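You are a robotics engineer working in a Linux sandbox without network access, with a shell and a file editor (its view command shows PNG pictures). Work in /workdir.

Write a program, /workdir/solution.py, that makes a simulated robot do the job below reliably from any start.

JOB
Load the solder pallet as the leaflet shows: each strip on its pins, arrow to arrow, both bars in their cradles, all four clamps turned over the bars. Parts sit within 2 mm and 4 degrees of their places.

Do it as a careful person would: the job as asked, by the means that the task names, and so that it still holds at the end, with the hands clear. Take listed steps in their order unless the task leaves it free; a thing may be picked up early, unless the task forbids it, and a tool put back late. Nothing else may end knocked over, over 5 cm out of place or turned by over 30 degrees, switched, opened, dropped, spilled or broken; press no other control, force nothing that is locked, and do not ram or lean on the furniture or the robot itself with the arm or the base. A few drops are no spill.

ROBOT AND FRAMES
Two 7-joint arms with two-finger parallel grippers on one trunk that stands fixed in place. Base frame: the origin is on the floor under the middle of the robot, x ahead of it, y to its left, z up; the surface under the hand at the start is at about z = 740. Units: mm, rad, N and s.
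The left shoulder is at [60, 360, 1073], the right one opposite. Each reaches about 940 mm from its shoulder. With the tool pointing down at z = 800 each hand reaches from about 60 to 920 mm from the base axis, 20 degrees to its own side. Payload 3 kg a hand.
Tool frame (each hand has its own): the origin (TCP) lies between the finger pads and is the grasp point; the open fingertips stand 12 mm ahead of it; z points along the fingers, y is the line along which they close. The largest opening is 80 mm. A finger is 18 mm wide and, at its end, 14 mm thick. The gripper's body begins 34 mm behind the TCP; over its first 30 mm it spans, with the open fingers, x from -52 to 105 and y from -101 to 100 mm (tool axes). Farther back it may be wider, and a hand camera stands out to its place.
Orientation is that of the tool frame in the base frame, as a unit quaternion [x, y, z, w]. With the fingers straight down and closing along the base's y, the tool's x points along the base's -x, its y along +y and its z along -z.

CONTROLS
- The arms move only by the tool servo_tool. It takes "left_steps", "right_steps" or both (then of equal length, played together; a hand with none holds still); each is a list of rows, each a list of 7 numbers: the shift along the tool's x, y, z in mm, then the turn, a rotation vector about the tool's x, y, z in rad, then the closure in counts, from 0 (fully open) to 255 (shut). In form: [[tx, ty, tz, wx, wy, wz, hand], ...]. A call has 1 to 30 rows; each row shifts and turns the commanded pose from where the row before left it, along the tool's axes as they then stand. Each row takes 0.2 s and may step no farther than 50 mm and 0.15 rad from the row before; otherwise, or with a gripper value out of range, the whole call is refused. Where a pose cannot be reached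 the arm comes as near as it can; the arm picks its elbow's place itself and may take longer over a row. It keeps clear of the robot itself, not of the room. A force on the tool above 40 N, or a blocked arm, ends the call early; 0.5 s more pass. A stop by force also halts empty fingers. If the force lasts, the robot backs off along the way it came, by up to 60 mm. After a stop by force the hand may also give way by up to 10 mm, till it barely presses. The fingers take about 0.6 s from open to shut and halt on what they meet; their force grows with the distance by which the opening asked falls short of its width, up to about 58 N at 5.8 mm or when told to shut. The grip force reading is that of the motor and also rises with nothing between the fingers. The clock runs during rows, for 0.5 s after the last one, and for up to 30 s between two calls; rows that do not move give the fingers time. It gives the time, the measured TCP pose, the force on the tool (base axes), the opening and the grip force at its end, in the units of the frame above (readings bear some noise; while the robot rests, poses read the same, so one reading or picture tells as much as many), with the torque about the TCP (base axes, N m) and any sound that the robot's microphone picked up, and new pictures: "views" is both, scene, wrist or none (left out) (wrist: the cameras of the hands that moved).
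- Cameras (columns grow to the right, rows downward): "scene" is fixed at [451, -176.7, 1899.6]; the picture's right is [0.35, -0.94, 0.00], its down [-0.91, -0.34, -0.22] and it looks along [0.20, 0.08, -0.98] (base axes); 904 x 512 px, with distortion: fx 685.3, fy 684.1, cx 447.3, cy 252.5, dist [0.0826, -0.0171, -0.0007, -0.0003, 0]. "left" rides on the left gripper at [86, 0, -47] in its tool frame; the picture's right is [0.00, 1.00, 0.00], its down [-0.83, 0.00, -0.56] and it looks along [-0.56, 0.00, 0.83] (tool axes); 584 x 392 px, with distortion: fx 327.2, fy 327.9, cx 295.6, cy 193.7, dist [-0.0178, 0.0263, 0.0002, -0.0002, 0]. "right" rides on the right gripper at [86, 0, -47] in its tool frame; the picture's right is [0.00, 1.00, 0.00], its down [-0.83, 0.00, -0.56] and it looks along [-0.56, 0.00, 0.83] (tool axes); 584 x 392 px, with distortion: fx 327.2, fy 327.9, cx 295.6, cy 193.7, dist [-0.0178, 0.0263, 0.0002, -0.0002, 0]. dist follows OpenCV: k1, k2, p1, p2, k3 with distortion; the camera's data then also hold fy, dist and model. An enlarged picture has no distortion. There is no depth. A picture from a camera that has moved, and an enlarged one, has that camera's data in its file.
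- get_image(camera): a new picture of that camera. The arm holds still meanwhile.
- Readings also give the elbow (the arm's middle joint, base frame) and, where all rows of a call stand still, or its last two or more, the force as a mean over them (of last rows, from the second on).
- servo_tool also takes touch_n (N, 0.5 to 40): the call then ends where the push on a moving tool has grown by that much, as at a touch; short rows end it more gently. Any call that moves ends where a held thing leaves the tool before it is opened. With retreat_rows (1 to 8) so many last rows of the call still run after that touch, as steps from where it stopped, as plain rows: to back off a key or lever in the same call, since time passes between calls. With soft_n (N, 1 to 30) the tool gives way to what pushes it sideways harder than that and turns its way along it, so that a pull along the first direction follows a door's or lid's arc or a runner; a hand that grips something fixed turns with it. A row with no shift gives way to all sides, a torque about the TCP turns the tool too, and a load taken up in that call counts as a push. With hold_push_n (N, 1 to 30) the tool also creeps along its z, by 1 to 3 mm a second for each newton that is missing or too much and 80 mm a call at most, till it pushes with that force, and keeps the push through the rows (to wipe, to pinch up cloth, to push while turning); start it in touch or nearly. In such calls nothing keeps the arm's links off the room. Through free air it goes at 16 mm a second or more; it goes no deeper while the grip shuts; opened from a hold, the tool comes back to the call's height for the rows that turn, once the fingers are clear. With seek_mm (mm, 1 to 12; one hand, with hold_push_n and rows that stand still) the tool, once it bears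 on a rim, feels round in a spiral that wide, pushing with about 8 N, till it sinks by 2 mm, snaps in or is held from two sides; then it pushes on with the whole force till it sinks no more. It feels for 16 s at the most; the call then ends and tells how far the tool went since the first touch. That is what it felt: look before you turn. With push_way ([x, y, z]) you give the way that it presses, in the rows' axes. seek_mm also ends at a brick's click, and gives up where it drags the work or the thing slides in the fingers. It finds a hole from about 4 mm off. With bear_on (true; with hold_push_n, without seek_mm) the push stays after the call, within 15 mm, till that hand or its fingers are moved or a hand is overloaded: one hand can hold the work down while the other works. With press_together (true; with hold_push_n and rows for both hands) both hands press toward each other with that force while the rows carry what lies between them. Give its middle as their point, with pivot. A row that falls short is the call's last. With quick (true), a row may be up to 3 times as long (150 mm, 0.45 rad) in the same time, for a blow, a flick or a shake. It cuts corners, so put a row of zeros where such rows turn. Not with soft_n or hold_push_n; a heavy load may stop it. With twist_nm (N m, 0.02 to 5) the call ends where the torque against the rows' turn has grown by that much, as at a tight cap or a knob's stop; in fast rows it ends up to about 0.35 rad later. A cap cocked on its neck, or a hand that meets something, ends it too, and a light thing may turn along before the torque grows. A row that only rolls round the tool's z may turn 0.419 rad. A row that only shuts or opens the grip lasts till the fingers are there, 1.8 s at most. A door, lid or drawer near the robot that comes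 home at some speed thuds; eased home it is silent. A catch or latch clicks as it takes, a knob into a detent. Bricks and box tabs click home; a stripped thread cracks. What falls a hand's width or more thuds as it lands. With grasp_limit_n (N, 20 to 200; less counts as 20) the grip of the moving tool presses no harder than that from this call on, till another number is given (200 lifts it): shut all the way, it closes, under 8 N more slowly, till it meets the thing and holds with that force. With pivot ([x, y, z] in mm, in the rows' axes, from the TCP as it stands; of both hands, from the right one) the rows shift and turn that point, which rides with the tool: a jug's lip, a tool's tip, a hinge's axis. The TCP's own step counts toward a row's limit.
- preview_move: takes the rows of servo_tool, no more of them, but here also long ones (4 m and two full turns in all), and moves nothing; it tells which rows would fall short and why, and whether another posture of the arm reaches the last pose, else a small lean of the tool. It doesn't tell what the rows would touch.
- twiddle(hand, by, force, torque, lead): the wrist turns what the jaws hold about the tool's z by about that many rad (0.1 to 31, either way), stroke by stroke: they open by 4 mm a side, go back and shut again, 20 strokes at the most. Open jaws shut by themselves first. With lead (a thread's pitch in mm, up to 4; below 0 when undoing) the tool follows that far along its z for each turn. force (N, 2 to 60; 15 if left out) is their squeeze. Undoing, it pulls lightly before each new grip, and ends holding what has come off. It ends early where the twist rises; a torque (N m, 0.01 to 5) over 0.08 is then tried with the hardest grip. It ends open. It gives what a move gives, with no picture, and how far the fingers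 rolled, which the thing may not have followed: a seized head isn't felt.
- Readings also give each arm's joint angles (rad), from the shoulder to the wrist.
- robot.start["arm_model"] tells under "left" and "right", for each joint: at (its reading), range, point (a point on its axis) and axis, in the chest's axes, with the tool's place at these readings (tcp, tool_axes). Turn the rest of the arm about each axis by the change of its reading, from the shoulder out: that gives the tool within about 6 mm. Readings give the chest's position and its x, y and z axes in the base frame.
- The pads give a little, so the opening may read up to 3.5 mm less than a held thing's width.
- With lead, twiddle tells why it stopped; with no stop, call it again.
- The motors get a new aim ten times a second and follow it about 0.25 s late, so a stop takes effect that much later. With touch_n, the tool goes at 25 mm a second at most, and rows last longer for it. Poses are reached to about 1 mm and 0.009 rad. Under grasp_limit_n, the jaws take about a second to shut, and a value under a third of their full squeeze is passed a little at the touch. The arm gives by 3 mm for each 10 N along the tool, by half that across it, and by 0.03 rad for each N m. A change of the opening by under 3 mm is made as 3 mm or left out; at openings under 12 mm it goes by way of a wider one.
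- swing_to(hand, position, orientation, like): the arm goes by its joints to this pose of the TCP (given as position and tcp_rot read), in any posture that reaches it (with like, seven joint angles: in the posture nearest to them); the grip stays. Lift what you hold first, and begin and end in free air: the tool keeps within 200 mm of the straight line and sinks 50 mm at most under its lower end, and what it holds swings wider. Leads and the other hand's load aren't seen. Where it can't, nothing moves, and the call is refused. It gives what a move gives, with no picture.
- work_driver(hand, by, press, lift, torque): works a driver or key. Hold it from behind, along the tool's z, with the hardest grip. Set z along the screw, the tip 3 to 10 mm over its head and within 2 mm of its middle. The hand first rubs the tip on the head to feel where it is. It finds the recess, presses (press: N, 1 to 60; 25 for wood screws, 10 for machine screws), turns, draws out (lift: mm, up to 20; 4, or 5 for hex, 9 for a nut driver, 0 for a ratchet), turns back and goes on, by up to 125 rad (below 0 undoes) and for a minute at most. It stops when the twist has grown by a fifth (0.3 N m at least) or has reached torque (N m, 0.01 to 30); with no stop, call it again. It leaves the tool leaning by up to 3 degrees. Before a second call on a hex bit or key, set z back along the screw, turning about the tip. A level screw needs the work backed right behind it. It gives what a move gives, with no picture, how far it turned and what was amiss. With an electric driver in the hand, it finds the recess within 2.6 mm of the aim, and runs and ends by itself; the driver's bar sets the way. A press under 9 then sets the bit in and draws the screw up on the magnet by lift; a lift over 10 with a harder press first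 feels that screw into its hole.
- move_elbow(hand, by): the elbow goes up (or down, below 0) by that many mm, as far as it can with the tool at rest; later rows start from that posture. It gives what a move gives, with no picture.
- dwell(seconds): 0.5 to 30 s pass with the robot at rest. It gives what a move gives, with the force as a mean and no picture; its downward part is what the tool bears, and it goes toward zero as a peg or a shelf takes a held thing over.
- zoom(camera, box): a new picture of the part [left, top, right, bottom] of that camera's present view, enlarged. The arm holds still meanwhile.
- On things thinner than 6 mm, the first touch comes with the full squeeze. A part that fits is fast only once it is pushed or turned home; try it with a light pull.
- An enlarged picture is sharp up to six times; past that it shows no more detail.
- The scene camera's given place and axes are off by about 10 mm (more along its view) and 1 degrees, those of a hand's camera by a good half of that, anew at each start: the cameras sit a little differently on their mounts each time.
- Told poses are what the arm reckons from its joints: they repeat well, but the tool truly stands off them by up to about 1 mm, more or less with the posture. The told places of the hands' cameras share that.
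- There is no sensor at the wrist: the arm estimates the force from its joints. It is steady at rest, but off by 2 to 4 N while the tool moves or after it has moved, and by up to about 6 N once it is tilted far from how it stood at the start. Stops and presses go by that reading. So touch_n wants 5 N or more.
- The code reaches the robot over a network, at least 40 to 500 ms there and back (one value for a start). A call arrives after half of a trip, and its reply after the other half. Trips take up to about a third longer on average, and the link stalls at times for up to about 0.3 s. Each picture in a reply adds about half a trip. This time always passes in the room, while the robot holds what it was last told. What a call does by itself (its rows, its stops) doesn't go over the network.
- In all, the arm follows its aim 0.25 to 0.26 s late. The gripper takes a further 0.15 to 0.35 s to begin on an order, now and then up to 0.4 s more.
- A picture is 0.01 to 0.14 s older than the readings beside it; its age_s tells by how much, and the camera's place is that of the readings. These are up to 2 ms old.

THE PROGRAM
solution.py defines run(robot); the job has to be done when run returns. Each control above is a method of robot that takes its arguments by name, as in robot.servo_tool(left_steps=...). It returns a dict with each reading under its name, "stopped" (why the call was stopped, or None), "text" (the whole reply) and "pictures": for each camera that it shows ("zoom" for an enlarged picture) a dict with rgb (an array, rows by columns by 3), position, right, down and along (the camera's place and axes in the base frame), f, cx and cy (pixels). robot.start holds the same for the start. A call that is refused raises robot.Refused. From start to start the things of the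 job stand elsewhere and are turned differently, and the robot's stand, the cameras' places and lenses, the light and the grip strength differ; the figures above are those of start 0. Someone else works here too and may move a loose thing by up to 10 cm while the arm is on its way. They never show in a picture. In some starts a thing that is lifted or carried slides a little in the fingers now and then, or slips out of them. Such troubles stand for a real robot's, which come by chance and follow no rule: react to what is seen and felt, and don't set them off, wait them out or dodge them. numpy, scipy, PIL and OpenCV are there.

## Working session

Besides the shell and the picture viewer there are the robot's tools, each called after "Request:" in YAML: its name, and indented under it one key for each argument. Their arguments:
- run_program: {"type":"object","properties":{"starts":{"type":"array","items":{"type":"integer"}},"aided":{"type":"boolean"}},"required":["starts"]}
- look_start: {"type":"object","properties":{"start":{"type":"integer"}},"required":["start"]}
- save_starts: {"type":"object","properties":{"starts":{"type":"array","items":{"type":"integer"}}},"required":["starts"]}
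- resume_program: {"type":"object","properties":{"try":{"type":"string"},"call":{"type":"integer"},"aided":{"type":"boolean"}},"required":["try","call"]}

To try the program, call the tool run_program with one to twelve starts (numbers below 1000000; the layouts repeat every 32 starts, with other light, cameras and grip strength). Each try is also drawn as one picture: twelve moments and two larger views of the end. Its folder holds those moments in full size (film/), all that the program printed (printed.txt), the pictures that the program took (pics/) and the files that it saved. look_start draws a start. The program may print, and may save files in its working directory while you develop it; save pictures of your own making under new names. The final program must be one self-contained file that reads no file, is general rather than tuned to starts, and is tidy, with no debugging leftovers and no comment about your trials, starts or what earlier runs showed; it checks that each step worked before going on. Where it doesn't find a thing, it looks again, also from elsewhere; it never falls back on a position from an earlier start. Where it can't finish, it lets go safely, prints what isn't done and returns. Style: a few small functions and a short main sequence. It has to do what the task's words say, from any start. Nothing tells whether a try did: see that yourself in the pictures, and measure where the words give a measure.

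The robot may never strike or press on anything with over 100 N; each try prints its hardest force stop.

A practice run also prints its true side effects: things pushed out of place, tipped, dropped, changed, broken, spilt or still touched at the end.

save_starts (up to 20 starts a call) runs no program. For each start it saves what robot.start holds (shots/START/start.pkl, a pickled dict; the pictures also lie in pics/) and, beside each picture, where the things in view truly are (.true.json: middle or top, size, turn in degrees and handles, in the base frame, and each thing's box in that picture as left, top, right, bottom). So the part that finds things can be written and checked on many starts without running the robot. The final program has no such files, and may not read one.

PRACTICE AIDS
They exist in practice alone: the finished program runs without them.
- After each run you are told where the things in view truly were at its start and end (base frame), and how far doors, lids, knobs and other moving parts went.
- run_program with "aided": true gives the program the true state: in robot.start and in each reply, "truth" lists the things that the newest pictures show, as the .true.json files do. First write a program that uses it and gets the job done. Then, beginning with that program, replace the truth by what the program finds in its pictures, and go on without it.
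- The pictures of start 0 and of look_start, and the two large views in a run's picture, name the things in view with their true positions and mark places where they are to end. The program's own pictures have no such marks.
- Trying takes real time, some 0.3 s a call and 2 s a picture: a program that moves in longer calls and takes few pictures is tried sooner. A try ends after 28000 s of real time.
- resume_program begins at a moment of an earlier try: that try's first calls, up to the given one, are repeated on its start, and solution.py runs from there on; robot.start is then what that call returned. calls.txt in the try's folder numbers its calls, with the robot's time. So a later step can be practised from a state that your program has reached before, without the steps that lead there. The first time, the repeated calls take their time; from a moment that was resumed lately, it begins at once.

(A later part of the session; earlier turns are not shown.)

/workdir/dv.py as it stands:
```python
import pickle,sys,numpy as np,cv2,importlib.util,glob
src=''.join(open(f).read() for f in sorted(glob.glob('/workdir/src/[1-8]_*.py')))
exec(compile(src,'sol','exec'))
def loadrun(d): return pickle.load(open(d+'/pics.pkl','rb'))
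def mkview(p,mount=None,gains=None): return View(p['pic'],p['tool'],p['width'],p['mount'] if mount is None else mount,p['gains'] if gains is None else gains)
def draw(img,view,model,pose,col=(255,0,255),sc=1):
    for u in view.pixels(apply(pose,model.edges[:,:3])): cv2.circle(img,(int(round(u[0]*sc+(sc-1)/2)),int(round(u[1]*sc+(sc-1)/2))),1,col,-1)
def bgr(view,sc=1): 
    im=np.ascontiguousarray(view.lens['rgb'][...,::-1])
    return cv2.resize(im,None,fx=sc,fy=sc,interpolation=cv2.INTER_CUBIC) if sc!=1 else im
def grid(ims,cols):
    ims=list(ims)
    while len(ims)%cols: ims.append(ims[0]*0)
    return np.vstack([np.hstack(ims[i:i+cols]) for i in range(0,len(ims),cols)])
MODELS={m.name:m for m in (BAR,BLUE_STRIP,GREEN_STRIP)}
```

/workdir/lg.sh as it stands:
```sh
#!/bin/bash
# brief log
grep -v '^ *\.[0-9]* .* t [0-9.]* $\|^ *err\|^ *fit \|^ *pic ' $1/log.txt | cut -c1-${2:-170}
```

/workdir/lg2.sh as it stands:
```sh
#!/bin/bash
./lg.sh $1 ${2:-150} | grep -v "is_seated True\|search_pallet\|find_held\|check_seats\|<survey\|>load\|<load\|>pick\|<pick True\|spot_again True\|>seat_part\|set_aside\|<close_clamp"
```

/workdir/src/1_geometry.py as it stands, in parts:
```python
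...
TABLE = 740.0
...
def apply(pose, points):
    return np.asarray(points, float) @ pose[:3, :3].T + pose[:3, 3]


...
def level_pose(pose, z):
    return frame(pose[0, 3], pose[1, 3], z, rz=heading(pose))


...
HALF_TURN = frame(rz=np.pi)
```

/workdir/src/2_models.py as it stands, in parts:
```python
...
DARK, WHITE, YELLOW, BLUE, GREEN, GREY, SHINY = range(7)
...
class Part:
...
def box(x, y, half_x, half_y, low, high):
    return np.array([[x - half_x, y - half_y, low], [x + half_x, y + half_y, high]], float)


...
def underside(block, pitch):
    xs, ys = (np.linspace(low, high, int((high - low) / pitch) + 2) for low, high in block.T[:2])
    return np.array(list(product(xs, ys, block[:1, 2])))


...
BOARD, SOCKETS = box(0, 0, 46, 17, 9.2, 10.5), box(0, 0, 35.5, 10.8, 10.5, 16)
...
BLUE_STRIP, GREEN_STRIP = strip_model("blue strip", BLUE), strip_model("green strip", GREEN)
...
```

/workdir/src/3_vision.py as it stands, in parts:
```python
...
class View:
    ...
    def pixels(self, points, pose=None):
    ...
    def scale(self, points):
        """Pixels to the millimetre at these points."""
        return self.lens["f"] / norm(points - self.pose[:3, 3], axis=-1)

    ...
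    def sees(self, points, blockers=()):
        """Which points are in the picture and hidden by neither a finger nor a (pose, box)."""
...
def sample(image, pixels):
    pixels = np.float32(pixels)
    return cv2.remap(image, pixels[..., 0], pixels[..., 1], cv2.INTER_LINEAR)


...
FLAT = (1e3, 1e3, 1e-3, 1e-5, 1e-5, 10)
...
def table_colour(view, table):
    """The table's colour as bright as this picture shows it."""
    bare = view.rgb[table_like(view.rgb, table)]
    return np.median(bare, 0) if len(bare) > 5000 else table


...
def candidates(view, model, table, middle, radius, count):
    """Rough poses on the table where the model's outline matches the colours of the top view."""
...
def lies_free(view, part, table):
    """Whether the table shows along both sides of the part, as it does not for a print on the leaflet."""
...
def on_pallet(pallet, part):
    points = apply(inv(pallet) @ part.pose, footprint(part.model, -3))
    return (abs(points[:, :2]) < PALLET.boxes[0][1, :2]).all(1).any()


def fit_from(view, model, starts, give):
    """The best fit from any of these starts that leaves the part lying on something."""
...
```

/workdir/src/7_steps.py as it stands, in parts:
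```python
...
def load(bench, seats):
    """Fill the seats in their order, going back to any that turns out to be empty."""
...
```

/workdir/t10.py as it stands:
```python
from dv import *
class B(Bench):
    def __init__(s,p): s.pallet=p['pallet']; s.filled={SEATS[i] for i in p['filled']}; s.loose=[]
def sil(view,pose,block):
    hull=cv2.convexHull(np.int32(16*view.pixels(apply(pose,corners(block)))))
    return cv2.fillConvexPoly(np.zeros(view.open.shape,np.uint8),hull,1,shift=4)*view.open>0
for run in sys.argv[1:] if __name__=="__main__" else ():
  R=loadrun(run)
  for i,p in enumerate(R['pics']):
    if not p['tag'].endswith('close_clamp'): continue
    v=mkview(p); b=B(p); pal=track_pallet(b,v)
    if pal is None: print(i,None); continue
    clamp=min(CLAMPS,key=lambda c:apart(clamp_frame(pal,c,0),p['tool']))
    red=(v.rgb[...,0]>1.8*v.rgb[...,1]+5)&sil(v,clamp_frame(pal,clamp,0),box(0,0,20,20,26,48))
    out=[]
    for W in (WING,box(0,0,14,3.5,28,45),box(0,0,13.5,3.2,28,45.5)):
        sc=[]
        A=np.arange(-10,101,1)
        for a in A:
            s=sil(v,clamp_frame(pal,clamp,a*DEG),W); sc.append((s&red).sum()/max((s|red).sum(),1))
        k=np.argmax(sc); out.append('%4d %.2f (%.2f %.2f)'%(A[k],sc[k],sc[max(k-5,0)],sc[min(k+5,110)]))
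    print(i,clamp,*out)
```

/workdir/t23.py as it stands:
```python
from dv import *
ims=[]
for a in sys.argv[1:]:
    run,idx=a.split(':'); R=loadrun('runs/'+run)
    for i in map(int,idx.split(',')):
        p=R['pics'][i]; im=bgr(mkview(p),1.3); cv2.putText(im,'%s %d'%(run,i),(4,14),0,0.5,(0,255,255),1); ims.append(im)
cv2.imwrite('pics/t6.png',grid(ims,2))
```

Request:
run_program:
  starts: [15,16]

```text
start 15: the program ran to its end; ended at 1048 s after 458 calls; force stops 0; side effects: none; picture: runs/025_start15/film.png
truly, at the start (base frame, mm): green socket strip middle [706.0, 112.0, 748.0], turned 101.0 degrees; green socket strip middle [824.0, -280.0, 748.0], turned -128.0 degrees; green socket strip middle [665.0, 223.0, 748.0], turned -178.0 degrees; blue socket strip middle [544.0, -151.0, 748.0], turned -177.0 degrees; blue socket strip middle [844.0, 147.0, 748.0], turned 28.0 degrees; blue socket strip middle [753.0, -453.0, 748.0], turned 175.0 degrees; hold-down bar middle [610.0, 399.0, 749.0], turned 91.0 degrees; hold-down bar middle [620.0, -391.0, 749.0], turned 52.0 degrees; front left turn clamp middle [658.0, 49.0, 774.0], turned to 0.0 degrees (shut 0.0, open 90.0); front right turn clamp middle [658.0, -189.0, 774.0], turned to 0.0 degrees (shut 0.0, open 90.0); black solder pallet middle [715.0, -70.0, 752.0], turned -90.0 degrees
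truly, at the end (base frame, mm): green socket strip middle [655.0, -12.0, 751.0], turned -90.0 degrees; green socket strip middle [655.0, -70.0, 751.0], turned -90.0 degrees; green socket strip middle [655.0, -128.0, 751.0], turned -90.0 degrees; blue socket strip middle [775.0, -12.0, 751.0], turned -90.0 degrees; blue socket strip middle [775.0, -128.0, 751.0], turned -90.0 degrees; blue socket strip middle [775.0, -70.0, 751.0], turned -90.0 degrees; hold-down bar middle [610.0, 399.0, 749.0], turned 91.0 degrees; hold-down bar middle [681.0, -252.0, 755.0], turned 60.0 degrees
truly, parts that move: front left turn clamp turns from 0 (shut) to 90 (open) degrees: 0 at the start, 0 to 0 on the way, 0 at the end; front right turn clamp turns from 0 (shut) to 90 (open) degrees: 0 at the start, 0 to 0 on the way, 0 at the end; back right turn clamp turns from 0 (shut) to 90 (open) degrees: 0 at the start, 0 to 0 on the way, 0 at the end; back left turn clamp turns from 0 (shut) to 90 (open) degrees: 0 at the start, 0 to 0 on the way, 0 at the end
Stopped: a bar could not be put in its place
Not done: a bar is not in its place; a bar is not in its place; a clamp is not turned over its bar; a clamp is not turned over its bar; a clamp is not turned over its bar; a clamp is not turned over its bar

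start 16: the program ran to its end; ended at 1168 s after 519 calls; force stops 0; side effects: none; picture: runs/025_start16/film.png
truly, at the start (base frame, mm): green socket strip middle [514.0, 32.0, 748.0], turned 104.0 degrees; green socket strip middle [688.0, -398.0, 748.0], turned -128.0 degrees; green socket strip middle [717.0, 184.0, 748.0], turned -162.0 degrees; blue socket strip middle [421.0, -146.0, 748.0], turned -5.0 degrees; blue socket strip middle [732.0, 41.0, 748.0], turned 45.0 degrees; blue socket strip middle [573.0, -460.0, 748.0], turned 85.0 degrees; hold-down bar middle [607.0, 108.0, 749.0], turned -88.0 degrees; hold-down bar middle [691.0, -598.0, 749.0], turned 2.0 degrees; front right turn clamp middle [558.0, -289.0, 774.0], turned to 0.0 degrees (shut 0.0, open 90.0); back right turn clamp middle [678.0, -289.0, 774.0], turned to 0.0 degrees (shut 0.0, open 90.0); black solder pallet middle [615.0, -170.0, 752.0], turned -90.0 degrees; front left turn clamp middle [558.0, -51.0, 774.0], turned to 0.0 degrees (shut 0.0, open 90.0); back left turn clamp middle [678.0, -51.0, 774.0], turned to 0.0 degrees (shut 0.0, open 90.0); leaflet middle [926.0, -167.0, 873.0], turned -90.0 degrees
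truly, at the end (base frame, mm): green socket strip middle [555.0, -112.0, 751.0], turned -90.0 degrees; green socket strip middle [555.0, -170.0, 751.0], turned -90.0 degrees; green socket strip middle [555.0, -228.0, 751.0], turned -90.0 degrees; blue socket strip middle [675.0, -170.0, 751.0], turned -90.0 degrees; blue socket strip middle [675.0, -112.0, 751.0], turned -90.0 degrees; blue socket strip middle [675.0, -228.0, 751.0], turned -90.0 degrees; hold-down bar middle [675.0, -170.0, 769.0], turned -90.0 degrees; hold-down bar middle [555.0, -170.0, 769.0], turned 90.0 degrees; front right turn clamp middle [554.0, -286.0, 774.0], turned to 90.0 degrees (shut 0.0, open 90.0); back right turn clamp middle [674.0, -286.0, 774.0], turned to 90.0 degrees (shut 0.0, open 90.0)
truly, parts that move: front right turn clamp turns from 0 (shut) to 90 (open) degrees: 0 at the start, 0 to 90 on the way, 90 at the end; back right turn clamp turns from 0 (shut) to 90 (open) degrees: 0 at the start, 0 to 90 on the way, 90 at the end; front left turn clamp turns from 0 (shut) to 90 (open) degrees: 0 at the start, 0 to 90 on the way, 90 at the end; back left turn clamp turns from 0 (shut) to 90 (open) degrees: 0 at the start, 0 to 90 on the way, 90 at the end
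The pallet is loaded and clamped.
```

```bash
cd /workdir && ./lg2.sh runs/025_start15 140 | grep -v "track_pallet\|slide\|>sweep\|<sweep\|>survey" | cut -c1-150 | tail -90
```

```text
      <is_seated False 0.1s
      noted blue strip[541.6 -203.6 740.3 h-2.6 t0.0] bar[610.2 397.8 740.3 h91.1 t0.0] bar[622.0 -389.8 740.3 h52.5 t0.0] green strip[665.6
  <plan Carry(right blue strip[541.6 -203.6 740.3 h-2.6 t0.0] [0.0 0.0 22.6 h0.0 t0.0] w22 c0.0 None) 0.0s
  <seat_part True 0.8s
  <plan Carry(left blue strip[841.6 149.7 740.3 h118.0 t0.0] [0.0 0.0 24.0 h90.0 t10.0] w71 c10.0 [600.0 150.0 740.3 h-90.0 t0.0]) 0.1s
  >put_down  left [600.0 150.0 740.3 h-90.0 t0.0]
  <put_down True 0.5s
  <plan Carry(right blue strip[600.0 150.0 740.3 h-90.0 t0.0] [0.0 0.0 22.6 h180.0 t0.0] w22 c0.0 None) 0.0s
    DROP blue strip [-137.7 -57.2 65.8 h180.0 t0.4]
  <seat_part False 0.1s
      <is_seated False 0.0s
      <is_seated False 0.1s
      <is_seated False 0.0s
      <is_seated False 0.1s
      <is_seated False 0.1s
      <is_seated False 0.1s
      noted bar[610.1 398.0 740.3 h91.1 t0.0] bar[621.5 -390.0 740.3 h52.5 t0.0] green strip[665.3 223.2 740.3 h-88.3 t0.0] green strip[701.
    noted blue strip[557.1 -77.7 741.1 h-15.8 t2.3] missing
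  <plan Carry(right blue strip[557.1 -77.7 741.1 h-15.8 t2.3] [0.0 0.0 22.6 h0.0 t0.0] w22 c0.0 None) 0.0s
  <seat_part True 0.9s
  <plan Carry(left green strip[701.6 110.8 740.3 h11.2 t0.0] [0.0 0.0 22.6 h0.0 t0.0] w22 c0.0 None) 0.0s
    DROP green strip [-169.9 67.4 63.5 h-13.7 t0.2]
  <seat_part False 0.1s
      <is_seated False 0.0s
      <is_seated False 0.0s
      <is_seated False 0.1s
      <is_seated False 0.1s
      <is_seated False 0.1s
      noted bar[610.3 397.6 740.3 h91.1 t0.0] bar[621.6 -389.7 740.3 h52.5 t0.0] green strip[549.4 15.4 740.3 h-39.3 t0.0] green strip[665.8
  <plan Carry(right green strip[549.4 15.4 740.3 h-39.3 t0.0] [0.0 0.0 22.6 h0.0 t0.0] w22 c0.0 None) 0.0s
  <seat_part True 0.9s
  <plan Carry(right green strip[828.7 -280.0 740.3 h-36.8 t0.0] [0.0 0.0 22.6 h0.0 t0.0] w22 c0.0 None) 0.0s
    DROP green strip [-142.5 0.4 66.0 h-0.3 t0.3]
  <seat_part False 0.1s
      <is_seated False 0.0s
      <is_seated False 0.0s
      <is_seated False 0.1s
      <is_seated False 0.1s
      noted bar[610.2 397.9 740.3 h91.1 t0.0] bar[621.7 -389.8 740.3 h52.5 t0.0] green strip[548.8 -134.3 740.3 h-15.7 t0.0] green strip[665
  <plan Carry(right green strip[548.8 -134.3 740.3 h-15.7 t0.0] [0.0 0.0 22.6 h0.0 t0.0] w22 c0.0 None) 0.0s
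  <pick False 2.6s
  <plan Carry(right green stripOVER[548.6 -134.5 744.0 h-16.3 t3.4] [-24.0 0.0 14.0 h0.0 t0.0] w34 c0.0 None) 0.0s
  <pick False 1.7s
  <plan Carry(right green strip[549.1 -134.5 740.6 h163.6 t2.6] [0.0 0.0 22.6 h0.0 t0.0] w22 c0.0 None) 0.0s
  <seat_part True 0.9s
  <plan Carry(left green strip[665.8 219.6 740.3 h91.5 t0.0] [0.0 0.0 22.6 h0.0 t0.0] w22 c0.0 None) 0.0s
    DROP green strip [-170.0 -3.4 66.8 h-13.8 t0.4]
  <seat_part False 0.1s
      <is_seated False 0.1s
      <is_seated False 0.0s
      <is_seated False 0.0s
      noted bar[610.0 397.8 740.3 h91.1 t0.0] bar[621.5 -389.8 740.3 h52.5 t0.0] green strip[551.8 23.5 740.3 h-42.7 t0.0] missing
  <plan Carry(right green strip[551.8 23.5 740.3 h-42.7 t0.0] [0.0 0.0 22.6 h0.0 t0.0] w22 c0.0 None) 0.0s
  <seat_part True 0.9s
    <is_seated False 0.1s
    <is_seated False 0.0s
  <plan Carry(right bar[621.5 -389.8 740.3 h52.5 t0.0] [-36.0 0.0 18.0 h0.0 t0.0] w14 c0.0 None) 0.0s
    DROP bar [11.0 -120.8 84.4 h79.8 t0.6]
  <seat_part False 0.1s
      <is_seated False 0.1s
      <is_seated False 0.0s
      noted bar[610.1 397.7 740.3 h91.1 t0.0] missing bar
    noted missing bar
    noted barOVER[712.8 -184.6 762.4 h-120.7 t12.8] missing
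  <plan Carry(right barOVER[712.8 -184.6 762.4 h-120.7 t12.8] [60.0 -0.0 15.0 h180.0 t0.0] w19 c0.0 None) 0.0s
  <pick False 5.6s
  <plan Carry(right barOVER[719.5 -178.9 744.5 h60.5 t14.4] [-60.0 0.0 16.9 h0.0 t15.0] w19 c6.0 None) 0.0s
  <pick False 5.7s
  <plan Carry(right barOVER[715.3 -201.5 747.5 h-119.4 t17.3] [60.0 -0.0 16.4 h180.0 t10.0] w19 c4.0 None) 0.0s
  <pick False 5.4s
  <plan Carry(right barOVER[707.4 -213.8 743.0 h-119.6 t11.2] [60.0 -0.0 20.0 h180.0 t0.0] w19 c10.0 None) 0.0s
    <spot_again False 5.5s
        <is_seated False 0.0s
        <is_seated False 0.0s
        noted bar[610.1 398.1 740.3 h91.1 t0.0] missing bar
      noted missing bar
      noted bar[720.4 -124.0 756.9 h-0.1 t13.8] missing
  <pick False 22.3s
  <plan Carry(right bar[720.4 -124.0 756.9 h-0.1 t13.8] [-36.0 0.0 18.0 h0.0 t0.0] w14 c0.0 None) 0.0s
  <pick False 3.4s
  <plan Carry(right barOVER[721.5 -123.4 768.9 h179.9 t2.2] [-60.0 0.0 15.0 h0.0 t0.0] w19 c0.0 None) 0.0s
  <pick False 13.9s
  <plan None 0.1s
      <is_seated False 0.1s
      <is_seated False 0.0s
      noted bar[610.0 397.8 740.3 h91.1 t0.0] missing bar
    noted missing bar
    noted barOVER[744.9 -126.8 738.2 h-178.8 t19.4] missing
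  <plan None 0.1s
END bar[610.0 397.8 740.3 h91.1 t0.0] barOVER[744.9 -126.8 738.2 h-178.8 t19.4]
```

View /workdir/runs/025_start15/film.png

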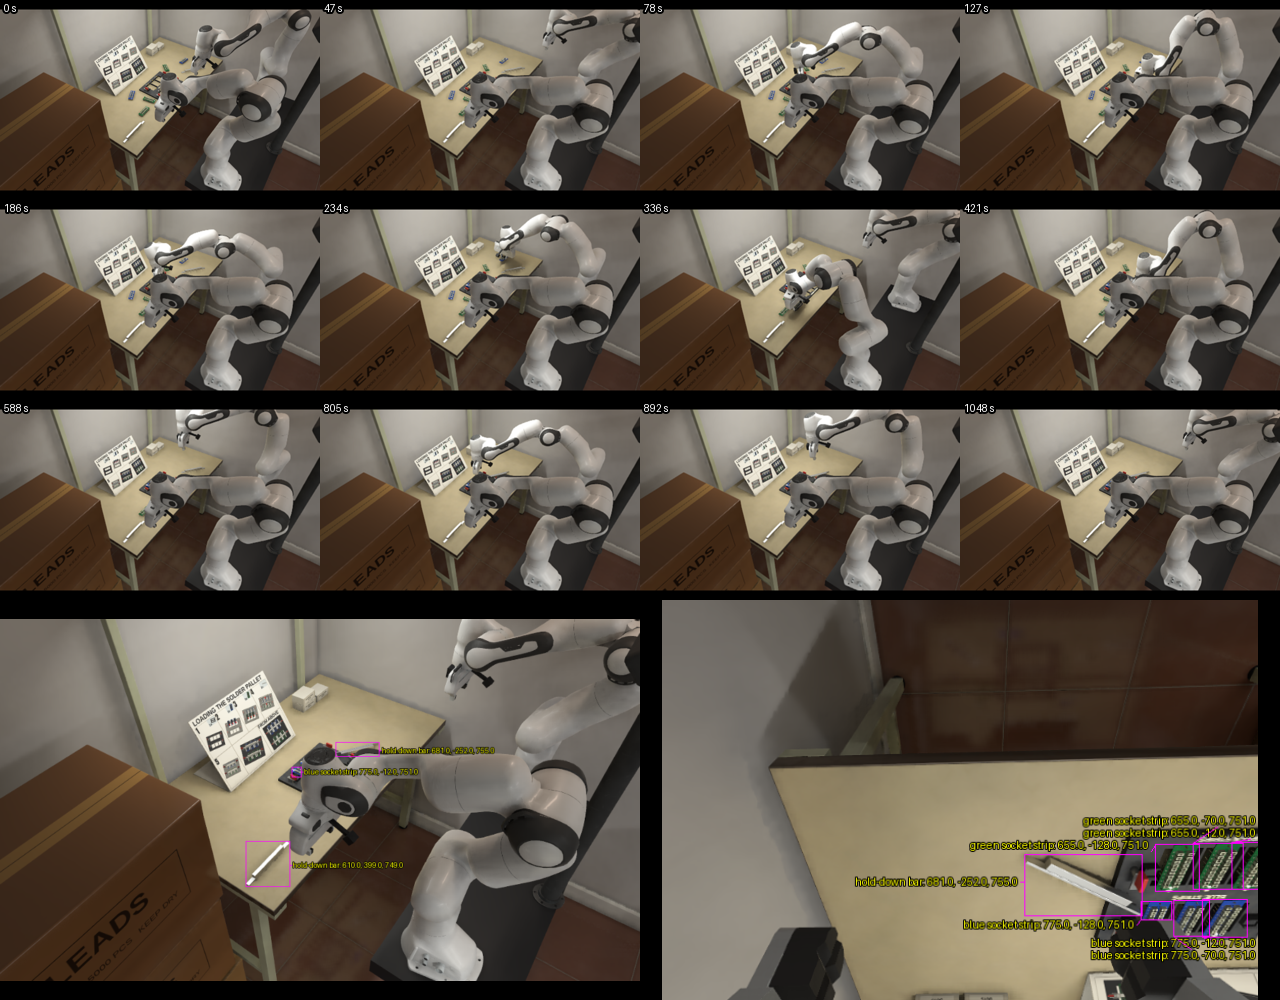

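```bash
cd /workdir && grep -n "pic \|noted\|<plan\|spot_again" runs/025_start15/log.txt | cut -c1-120 | awk '/548.8 -134/{f=1} f' | head -14; echo ...; grep -n "pic \|noted\|<plan\|spot_again" runs/025_start15/log.txt | cut -c1-120 | tail -68; cat t28.py
```

```text
728:      noted bar[610.2 397.9 740.3 h91.1 t0.0] bar[621.7 -389.8 740.3 h52.5 t0.0] green strip[548.8 -134.3 740.3 h-15
731:  <plan Carry(right green strip[548.8 -134.3 740.3 h-15.7 t0.0] [0.0 0.0 22.6 h0.0 t0.0] w22 c0.0 None) 0.0s
736:      pic 86
737:    <spot_again True 2.5s
739:  <plan Carry(right green stripOVER[548.6 -134.5 744.0 h-16.3 t3.4] [-24.0 0.0 14.0 h0.0 t0.0] w34 c0.0 None) 0.0s
742:      pic 87
743:    <spot_again True 1.7s
745:  <plan Carry(right green strip[549.1 -134.5 740.6 h163.6 t2.6] [0.0 0.0 22.6 h0.0 t0.0] w22 c0.0 None) 0.0s
749:      pic 88
750:    <spot_again True 0.8s
753:      pic 89
754:    <spot_again True 1.6s
763:    pic 90
788:    pic 91
...
902:    pic 104
927:    pic 105
945:  pic 106
954:      pic 107
957:    pic 108
970:    pic 109
985:  <plan Carry(right bar[621.5 -389.8 740.3 h52.5 t0.0] [-36.0 0.0 18.0 h0.0 t0.0] w14 c0.0 None) 0.0s
988:      pic 110
989:    <spot_again True 0.7s
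1001:    pic 111
1009:        pic 112
1012:      pic 113
1025:      pic 114
1040:      pic 115
1042:      pic 116
1046:      pic 117
1048:      pic 118
1049:      noted bar[610.1 397.7 740.3 h91.1 t0.0] missing bar
1054:    pic 119
1055:    noted missing bar
1057:    pic 120
1058:    noted barOVER[712.8 -184.6 762.4 h-120.7 t12.8] missing
1060:  <plan Carry(right barOVER[712.8 -184.6 762.4 h-120.7 t12.8] [60.0 -0.0 15.0 h180.0 t0.0] w19 c0.0 None) 0.0s
1063:      pic 121
1064:    <spot_again True 5.6s
1066:  <plan Carry(right barOVER[719.5 -178.9 744.5 h60.5 t14.4] [-60.0 0.0 16.9 h0.0 t15.0] w19 c6.0 None) 0.0s
1069:      pic 122
1070:    <spot_again True 5.7s
1072:  <plan Carry(right barOVER[715.3 -201.5 747.5 h-119.4 t17.3] [60.0 -0.0 16.4 h180.0 t10.0] w19 c4.0 None) 0.0s
1075:      pic 123
1076:    <spot_again True 5.4s
1078:  <plan Carry(right barOVER[707.4 -213.8 743.0 h-119.6 t11.2] [60.0 -0.0 20.0 h180.0 t0.0] w19 c10.0 None) 0.0s
1081:      pic 124
1082:    <spot_again False 5.5s
1087:          pic 125
1090:        pic 126
1103:        pic 127
1118:        pic 128
1120:        pic 129
1124:        pic 130
1126:        pic 131
1127:        noted bar[610.1 398.1 740.3 h91.1 t0.0] missing bar
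1132:      pic 132
1133:      noted missing bar
1135:      pic 133
1136:      noted bar[720.4 -124.0 756.9 h-0.1 t13.8] missing
1139:  <plan Carry(right bar[720.4 -124.0 756.9 h-0.1 t13.8] [-36.0 0.0 18.0 h0.0 t0.0] w14 c0.0 None) 0.0s
1142:      pic 134
1143:    <spot_again True 3.3s
1145:  <plan Carry(right barOVER[721.5 -123.4 768.9 h179.9 t2.2] [-60.0 0.0 15.0 h0.0 t0.0] w19 c0.0 None) 0.0s
1148:      pic 135
1149:    <spot_again True 6.6s
1152:      pic 136
1153:    <spot_again True 7.2s
1155:  <plan None 0.1s
1160:        pic 137
1163:      pic 138
1176:      pic 139
1191:      pic 140
1193:      pic 141
1197:      pic 142
1199:      pic 143
1200:      noted bar[610.0 397.8 740.3 h91.1 t0.0] missing bar
1205:    pic 144
1206:    noted missing bar
1208:    pic 145
1209:    noted barOVER[744.9 -126.8 738.2 h-178.8 t19.4] missing
1211:  <plan None 0.1s
# fit_part on given pictures: run:i,j kind
from dv import *
from t10 import B
import time
ims=[]
for a in sys.argv[1:]:
    run,idx,kind=a.split(':'); R=loadrun('runs/'+run); model=[m for n,m in MODELS.items() if n.startswith(kind)][0]
    for i in map(int,idx.split(',')):
        p=R['pics'][i]; v=mkview(p); c=v.pose; t=c[:3,3]+c[:3,2]*(c[2,3]-TABLE)/-c[2,2]; im=bgr(v,1.3); t0=time.time(); out=[]
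        for r in candidates(v,model,table_colour(v,p['table']),t[:2],160,5):
            if any(apart(r,p['pallet']@SEATS[k].pose)<10 for k in p['filled']): continue
            m,q=fit_part(v,model,r,p['pallet'])
            f=align(v,q.model,q.pose,(1e-3,)*3+(1e-5,)*3,(2,))
            out.append('%s m%.2f o%.2f d%.2f (%.1f %.1f z%.1f h%.0f t%.0f)'%('UP' if q.model is model else 'OVER',m,f.outline,f.detail,*q.pose[:2,3],q.pose[2,3]-p['pallet'][2,3],heading(q.pose)/DEG,np.arccos(min(q.pose[2,2],1))/DEG) if m else '-')
            if m: draw(im,v,q.model,q.pose,sc=1.3)
        print(run,i,*out,'%.1fs'%(time.time()-t0)); cv2.putText(im,'%s %d'%(run,i),(4,14),0,0.5,(0,255,255),1); ims.append(im)
cv2.imwrite('pics/t6.png',grid(ims[:6],2))
```

```bash
cd /workdir && python3 t28.py 025_start15:86,87:gr 025_start15:120,121,124,133:ba
```

```text
025_start15 86 UP m4.38 o1.00 d1.00 (549.1 -134.5 z0.2 h-16 t3) 0.5s
025_start15 87 UP m4.13 o1.00 d1.00 (549.1 -134.5 z0.2 h164 t3) 0.5s
025_start15 120 OVER m1.61 o1.00 d0.95 (680.1 -250.2 z9.7 h60 t9) 3.4s
025_start15 121 UP m1.98 o0.95 d0.77 (681.6 -259.9 z2.5 h60 t25) - 4.6s
025_start15 124 OVER m2.92 o1.00 d1.00 (683.8 -247.9 z2.5 h61 t8) 3.2s
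025_start15 133 OVER m1.59 o1.00 d0.95 (680.7 -250.3 z9.0 h61 t8) 3.2s
```

View /workdir/pics/t6.png

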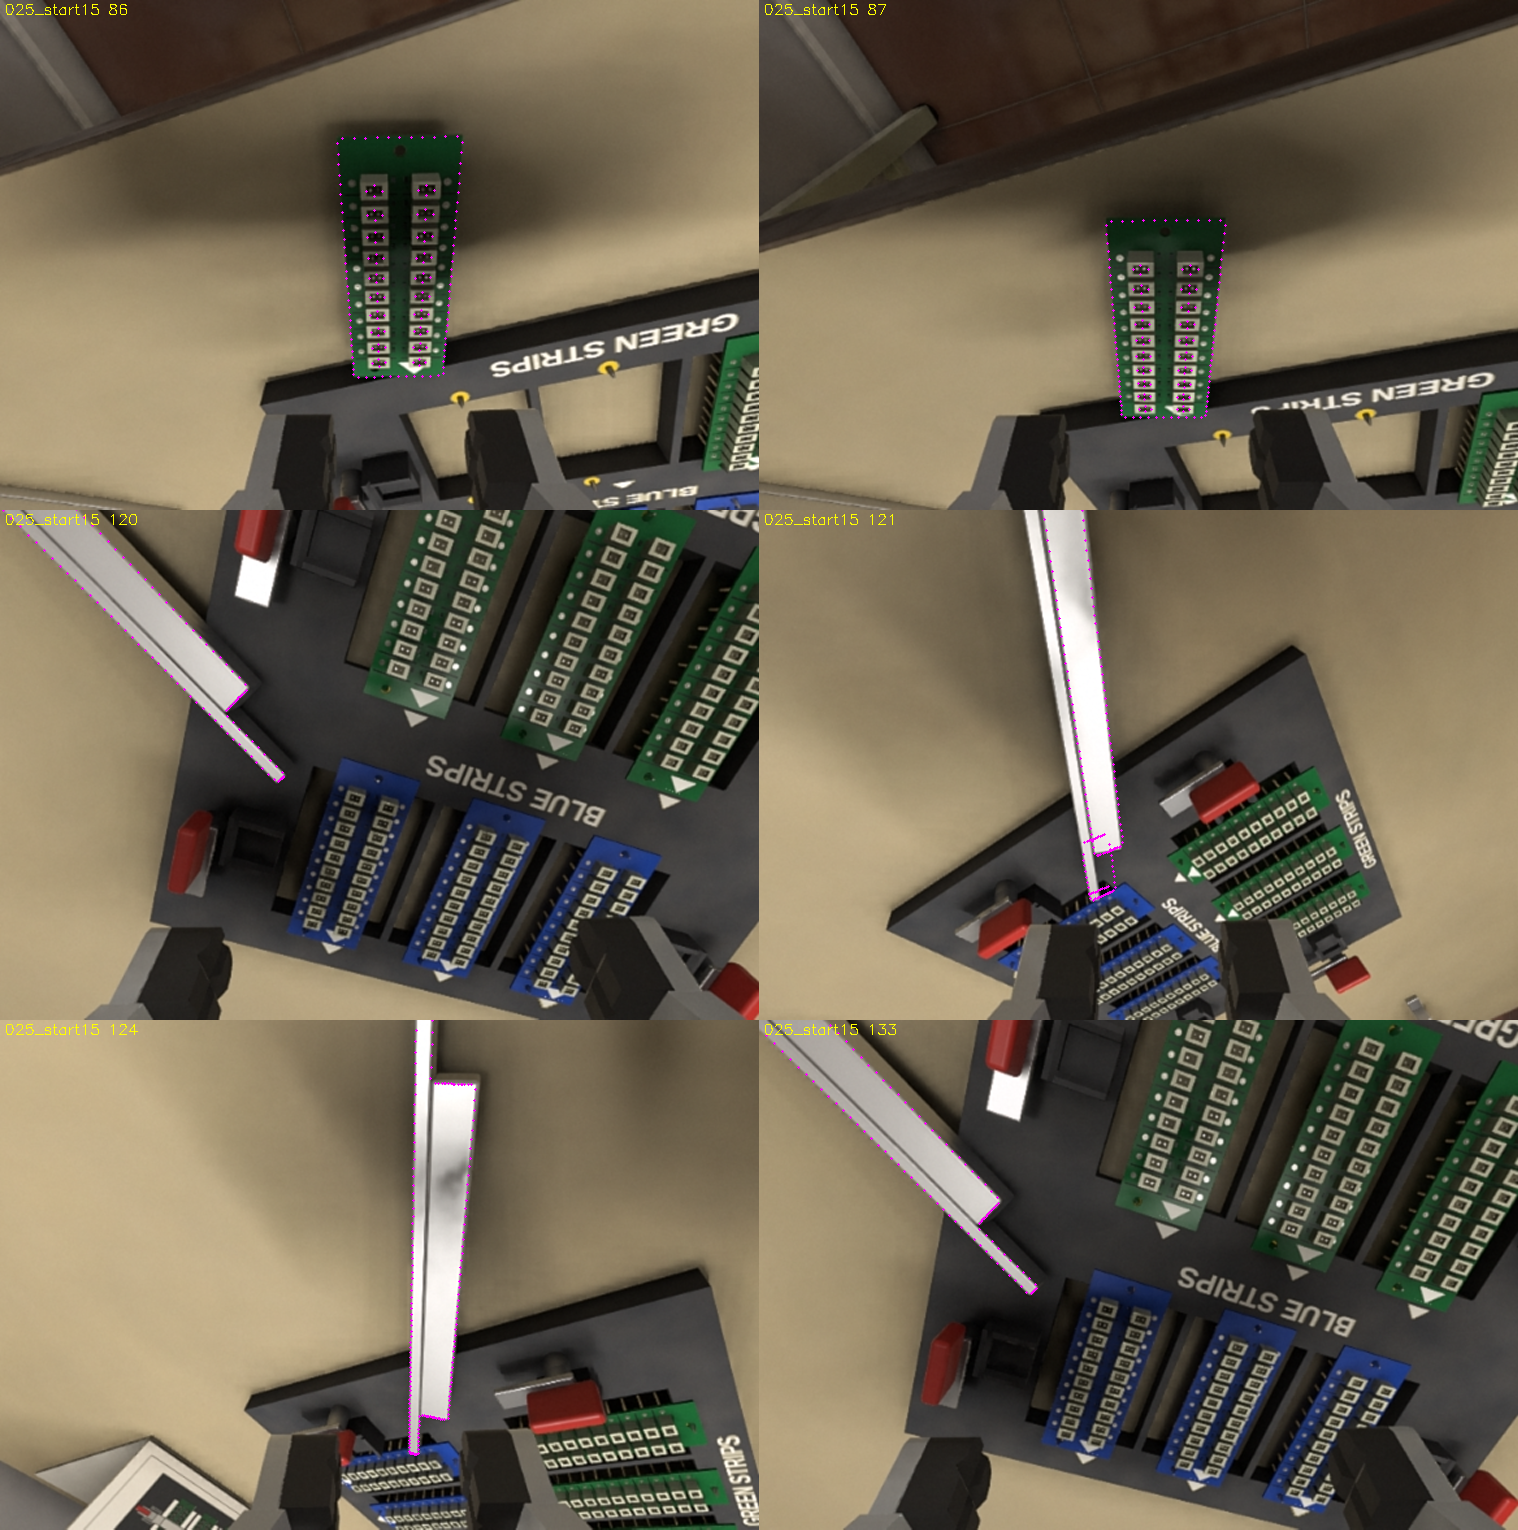

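```bash
cd /workdir && cat dv.py | head -40; cat t10.py | head -20; ls runs | wc -l; ls runs | tr '\n' ' '
```

```text
import pickle,sys,numpy as np,cv2,importlib.util,glob
src=''.join(open(f).read() for f in sorted(glob.glob('/workdir/src/[1-8]_*.py')))
exec(compile(src,'sol','exec'))
def loadrun(d): return pickle.load(open(d+'/pics.pkl','rb'))
def mkview(p,mount=None,gains=None): return View(p['pic'],p['tool'],p['width'],p['mount'] if mount is None else mount,p['gains'] if gains is None else gains)
def draw(img,view,model,pose,col=(255,0,255),sc=1):
    for u in view.pixels(apply(pose,model.edges[:,:3])): cv2.circle(img,(int(round(u[0]*sc+(sc-1)/2)),int(round(u[1]*sc+(sc-1)/2))),1,col,-1)
def bgr(view,sc=1): 
    im=np.ascontiguousarray(view.lens['rgb'][...,::-1])
    return cv2.resize(im,None,fx=sc,fy=sc,interpolation=cv2.INTER_CUBIC) if sc!=1 else im
def grid(ims,cols):
    ims=list(ims)
    while len(ims)%cols: ims.append(ims[0]*0)
    return np.vstack([np.hstack(ims[i:i+cols]) for i in range(0,len(ims),cols)])
MODELS={m.name:m for m in (BAR,BLUE_STRIP,GREEN_STRIP)}
from dv import *
class B(Bench):
    def __init__(s,p): s.pallet=p['pallet']; s.filled={SEATS[i] for i in p['filled']}; s.loose=[]
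def sil(view,pose,block):
    hull=cv2.convexHull(np.int32(16*view.pixels(apply(pose,corners(block)))))
    return cv2.fillConvexPoly(np.zeros(view.open.shape,np.uint8),hull,1,shift=4)*view.open>0
for run in sys.argv[1:] if __name__=="__main__" else ():
  R=loadrun(run)
  for i,p in enumerate(R['pics']):
    if not p['tag'].endswith('close_clamp'): continue
    v=mkview(p); b=B(p); pal=track_pallet(b,v)
    if pal is None: print(i,None); continue
    clamp=min(CLAMPS,key=lambda c:apart(clamp_frame(pal,c,0),p['tool']))
    red=(v.rgb[...,0]>1.8*v.rgb[...,1]+5)&sil(v,clamp_frame(pal,clamp,0),box(0,0,20,20,26,48))
    out=[]
    for W in (WING,box(0,0,14,3.5,28,45),box(0,0,13.5,3.2,28,45.5)):
        sc=[]
        A=np.arange(-10,101,1)
        for a in A:
            s=sil(v,clamp_frame(pal,clamp,a*DEG),W); sc.append((s&red).sum()/max((s|red).sum(),1))
45
002_start1 004_start0 005_start0 006_start0 007_start0 008_start38 008_start49 008_start52 009_start2 010_start2 011_start13 011_start2 011_start30 011_start9 012_start13 012_start30 013_start13 014_start13 014_start30 015_start70 015_start84 016_start100 016_start102 016_start107 016_start113 016_start123 016_start99 017_start0 018_start123 018_start99 019_start128 019_start129 019_start133 019_start135 019_start136 019_start138 019_start140 019_start142 020_start142 021_start142 022_start142 023_start142 024_start128 025_start15 025_start16 
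```

```bash
cd /workdir && cat > t30.py <<'EOF'
from dv import *
import re
out=[]
for run in sorted(glob.glob('runs/01[6-9]*')+glob.glob('runs/02*')):
    R=loadrun(run)
    for i,p in enumerate(R['pics']):
        if not ('pick' in p['tag'] or 'sweep' in p['tag'] or 'survey' in p['tag']) or 'check_seats' in p['tag'] or p['table'] is None: continue
        if 'survey' in p['tag'] and i%3: continue
        v=mkview(p); c=v.pose; t=c[:3,3]+c[:3,2]*(c[2,3]-TABLE)/-c[2,2]
        for model in (BLUE_STRIP,GREEN_STRIP):
            for r in candidates(v,model,table_colour(v,p['table']),t[:2],100 if c[2,3]<TABLE+250 else 300,3):
                if on_pallet(p['pallet'],Part(model,r)): continue
                f=fit_from(v,model,[level_pose(r,p['pallet'][2,3])],FLAT)
                if f.outline<0.9 or not lies_free(v,Part(model,f.pose),p['table']): continue
                patch = np.array([(x, y, BOARD[1, 2]) for x in (39.5, 40.5, 41.5) for y in (4.5, 6, 7.5)])
                row=[]
                tab=table_colour(v,p['table'])
                sock=np.percentile(sample(v.shades[WHITE],v.pixels(apply(f.pose,underside(box(0,0,35,10,16,16),1)))[None]),85)
                for end in (f.pose,f.pose@HALF_TURN):
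                    arrow, bare = apply(end, patch), apply(end, patch * [1, 0, 1] + [1.5, 13.5, 0])
                    seen = v.sees(arrow, [(end, SOCKETS)]) & v.sees(bare, [(end, SOCKETS)])
                    row+= [sample(v.shades[WHITE], v.pixels(q[seen])[None]).mean() if seen.sum()>=3 else np.nan for q in (arrow,bare)]
                out.append((run,i,model.name,v.scale(f.pose[:3,3]),*row,sock))
pickle.dump(out,open('arrows.pkl','wb')); print(len(out))
EOF
timeout 560 python3 t30.py && cat > t31.py <<'EOF'
import pickle,numpy as np
import matplotlib; matplotlib.use('Agg')
EOF
python3 t31.py
```

```text
Traceback (most recent call last):
  File "/workdir/t30.py", line 5, in <module>
    R=loadrun(run)
  File "/workdir/dv.py", line 4, in loadrun
    def loadrun(d): return pickle.load(open(d+'/pics.pkl','rb'))
                                       ~~~~^^^^^^^^^^^^^^^^^^^^
FileNotFoundError: [Errno 2] No such file or directory: 'runs/017_start0/pics.pkl'
python3.13: can't open file '/workdir/t31.py': [Errno 2] No such file or directory
```

```bash
cd /workdir && sed -i "s#^    R=loadrun(run)#    if '017_' in run: continue\n    R=loadrun(run)#" t30.py && timeout 570 python3 t30.py && cat > t31.py <<'EOF'
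import pickle,numpy as np,cv2
o=pickle.load(open('arrows.pkl','rb'))
im=np.full((900,1400,3),255,np.uint8)
for k,fn in enumerate((lambda w,p,s:(w-p)/(w+p),lambda w,p,s:(w-p)/(s-p))):
    for y in np.arange(-0.2,1.11,0.1):
        Y=int(750-600*y); cv2.line(im,(700*k,Y),(700*k+690,Y),(220,220,220)); cv2.putText(im,'%.1f'%y,(700*k,Y),0,0.4,(0,0,0))
    for x in np.arange(0.5,3,0.5): cv2.putText(im,'%.1f'%x,(int(700*k+240*x),890),0,0.4,(0,0,0))
    for r in o:
        sc,a,b,c,d,s=r[3:]
        v=[fn(a,b,s),fn(c,d,s)]
        both=not np.isnan(v).any()
        for x in v:
            if not np.isnan(x): cv2.circle(im,(int(700*k+240*sc),int(750-600*np.clip(x,-0.2,1.2))),2,((0,0,255) if x==max(v) else (255,0,0)) if both else (0,160,0),-1)
cv2.imwrite('pics/t6.png',im)
EOF
python3 t31.py
```

```text
283
```

View /workdir/pics/t6.png

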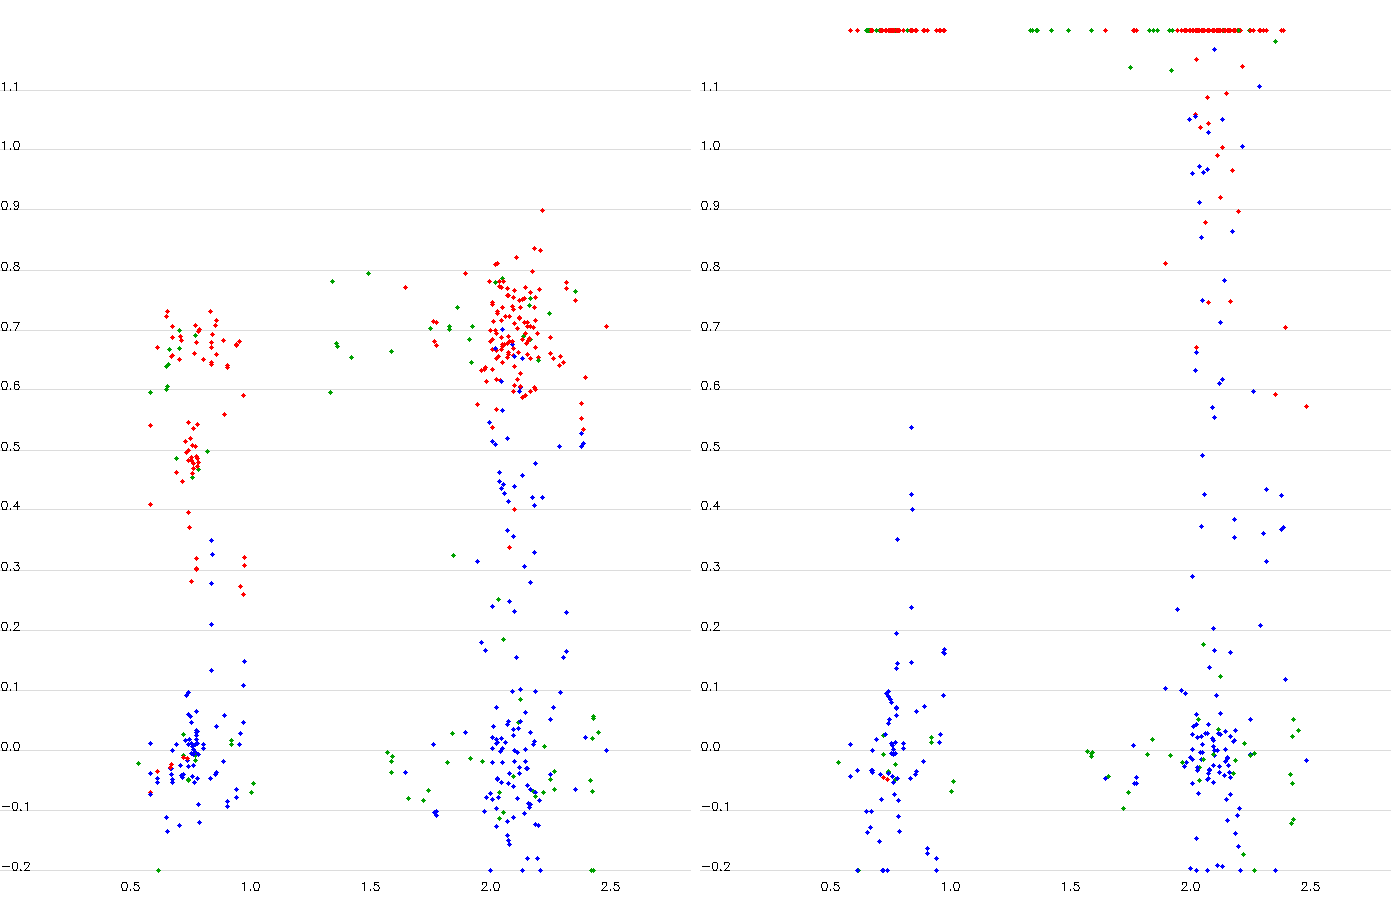

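```bash
cd /workdir && sed -i 's/seen = v.sees(arrow, \[(end, SOCKETS)\]) & v.sees(bare, \[(end, SOCKETS)\])/S2=SOCKETS+[[-1.5,-1,0],[1.5,1,0.5]]; seen = v.sees(arrow, [(end, S2)]) \& v.sees(bare, [(end, S2)])/' t30.py && timeout 570 python3 t30.py && python3 t31.py && python3 - <<'EOF'
import pickle,numpy as np
for r in pickle.load(open('/workdir/arrows.pkl','rb')):
    sc,a,b,c,d,s=r[3:]; v=np.array([(a-b)/(a+b),(c-d)/(c+d)])
    if np.isnan(v).all() or ((v>0.15)&(v<0.42)).any() or (v>0.3).all() or (v<0.3).all(): print(r[0][5:],r[1],r[2][:2],'%.2f'%sc,v.round(2))
EOF
```

```text
283
016_start102 24 gr 0.63 [nan nan]
016_start102 58 bl 2.14 [0.36  nan]
016_start102 58 gr 1.63 [nan nan]
016_start102 72 gr 1.89 [0.32  nan]
016_start107 18 gr 0.79 [0.02 0.37]
016_start123 24 gr 1.02 [0.05 0.31]
016_start99 18 gr 0.82 [0.02 0.3 ]
016_start99 48 gr 2.08 [0.25  nan]
018_start123 24 gr 1.02 [0.04 0.32]
018_start99 18 gr 0.82 [0.03 0.32]
018_start99 27 gr 0.82 [0.03 0.3 ]
019_start128 39 gr 2.01 [0.18  nan]
019_start135 24 gr 2.10 [nan nan]
019_start136 28 bl 2.12 [-0.    0.25]
019_start136 29 bl 2.14 [0.   0.23]
019_start140 18 gr 0.79 [-0.03  0.4 ]
023_start142 27 bl 0.71 [-0.02 -0.04]
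023_start142 36 bl 0.71 [-0.03 -0.03]
023_start142 45 bl 0.63 [-0.08 -0.07]
023_start142 57 bl 0.78 [-0.02 -0.01]
023_start142 69 bl 0.66 [-0.04 -0.05]
023_start142 90 bl 0.77 [-0.01 -0.04]
024_start128 24 bl 0.80 [0.05 0.28]
024_start128 60 bl 1.02 [0.05 0.26]
024_start128 60 gr 1.00 [0.03 0.27]
024_start128 75 gr 2.02 [0.17  nan]
025_start15 47 bl 2.15 [0.82 0.15]
```

```bash
cd /workdir && python3 t23.py 016_start102:58,72 016_start99:48 019_start136:28 019_start135:24 019_start128:39 && python3 - <<'EOF'
import pickle,numpy as np
for r in pickle.load(open('/workdir/arrows.pkl','rb')):
    sc,a,b,c,d,s=r[3:]; v=np.array([(a-b)/(a+b),(c-d)/(c+d)])
    if ((v>0.15)&(v<0.42)).any(): print(r[0][5:],r[1],r[2][:2],'%.2f'%sc,np.round(r[4:]))
EOF
```

```text
016_start102 58 bl 2.14 [ 33.  16.  nan  nan 101.]
016_start102 72 gr 1.89 [99. 50. nan nan 86.]
016_start107 18 gr 0.79 [110. 106. 235. 108. 182.]
016_start123 24 gr 1.02 [ 43.  39. 194. 103. 120.]
016_start99 18 gr 0.82 [101.  97. 238. 127. 181.]
016_start99 48 gr 2.08 [11.  7. nan nan 97.]
018_start123 24 gr 1.02 [ 45.  42. 211. 109. 131.]
018_start99 18 gr 0.82 [100.  95. 232. 120. 173.]
018_start99 27 gr 0.82 [ 89.  84. 220. 118. 164.]
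019_start128 39 gr 2.01 [ 30.  21.  nan  nan 114.]
019_start136 28 bl 2.12 [ 20.  20. 248. 149. 165.]
019_start136 29 bl 2.14 [ 19.  19. 248. 155. 174.]
019_start140 18 gr 0.79 [ 67.  70. 236. 102. 166.]
024_start128 24 bl 0.80 [ 75.  69. 224. 126. 152.]
024_start128 60 bl 1.02 [115. 105. 229. 134. 168.]
024_start128 60 gr 1.00 [ 52.  50. 233. 133. 157.]
024_start128 75 gr 2.02 [ 30.  21.  nan  nan 112.]
025_start15 47 bl 2.15 [99. 10. 20. 15. 72.]
```

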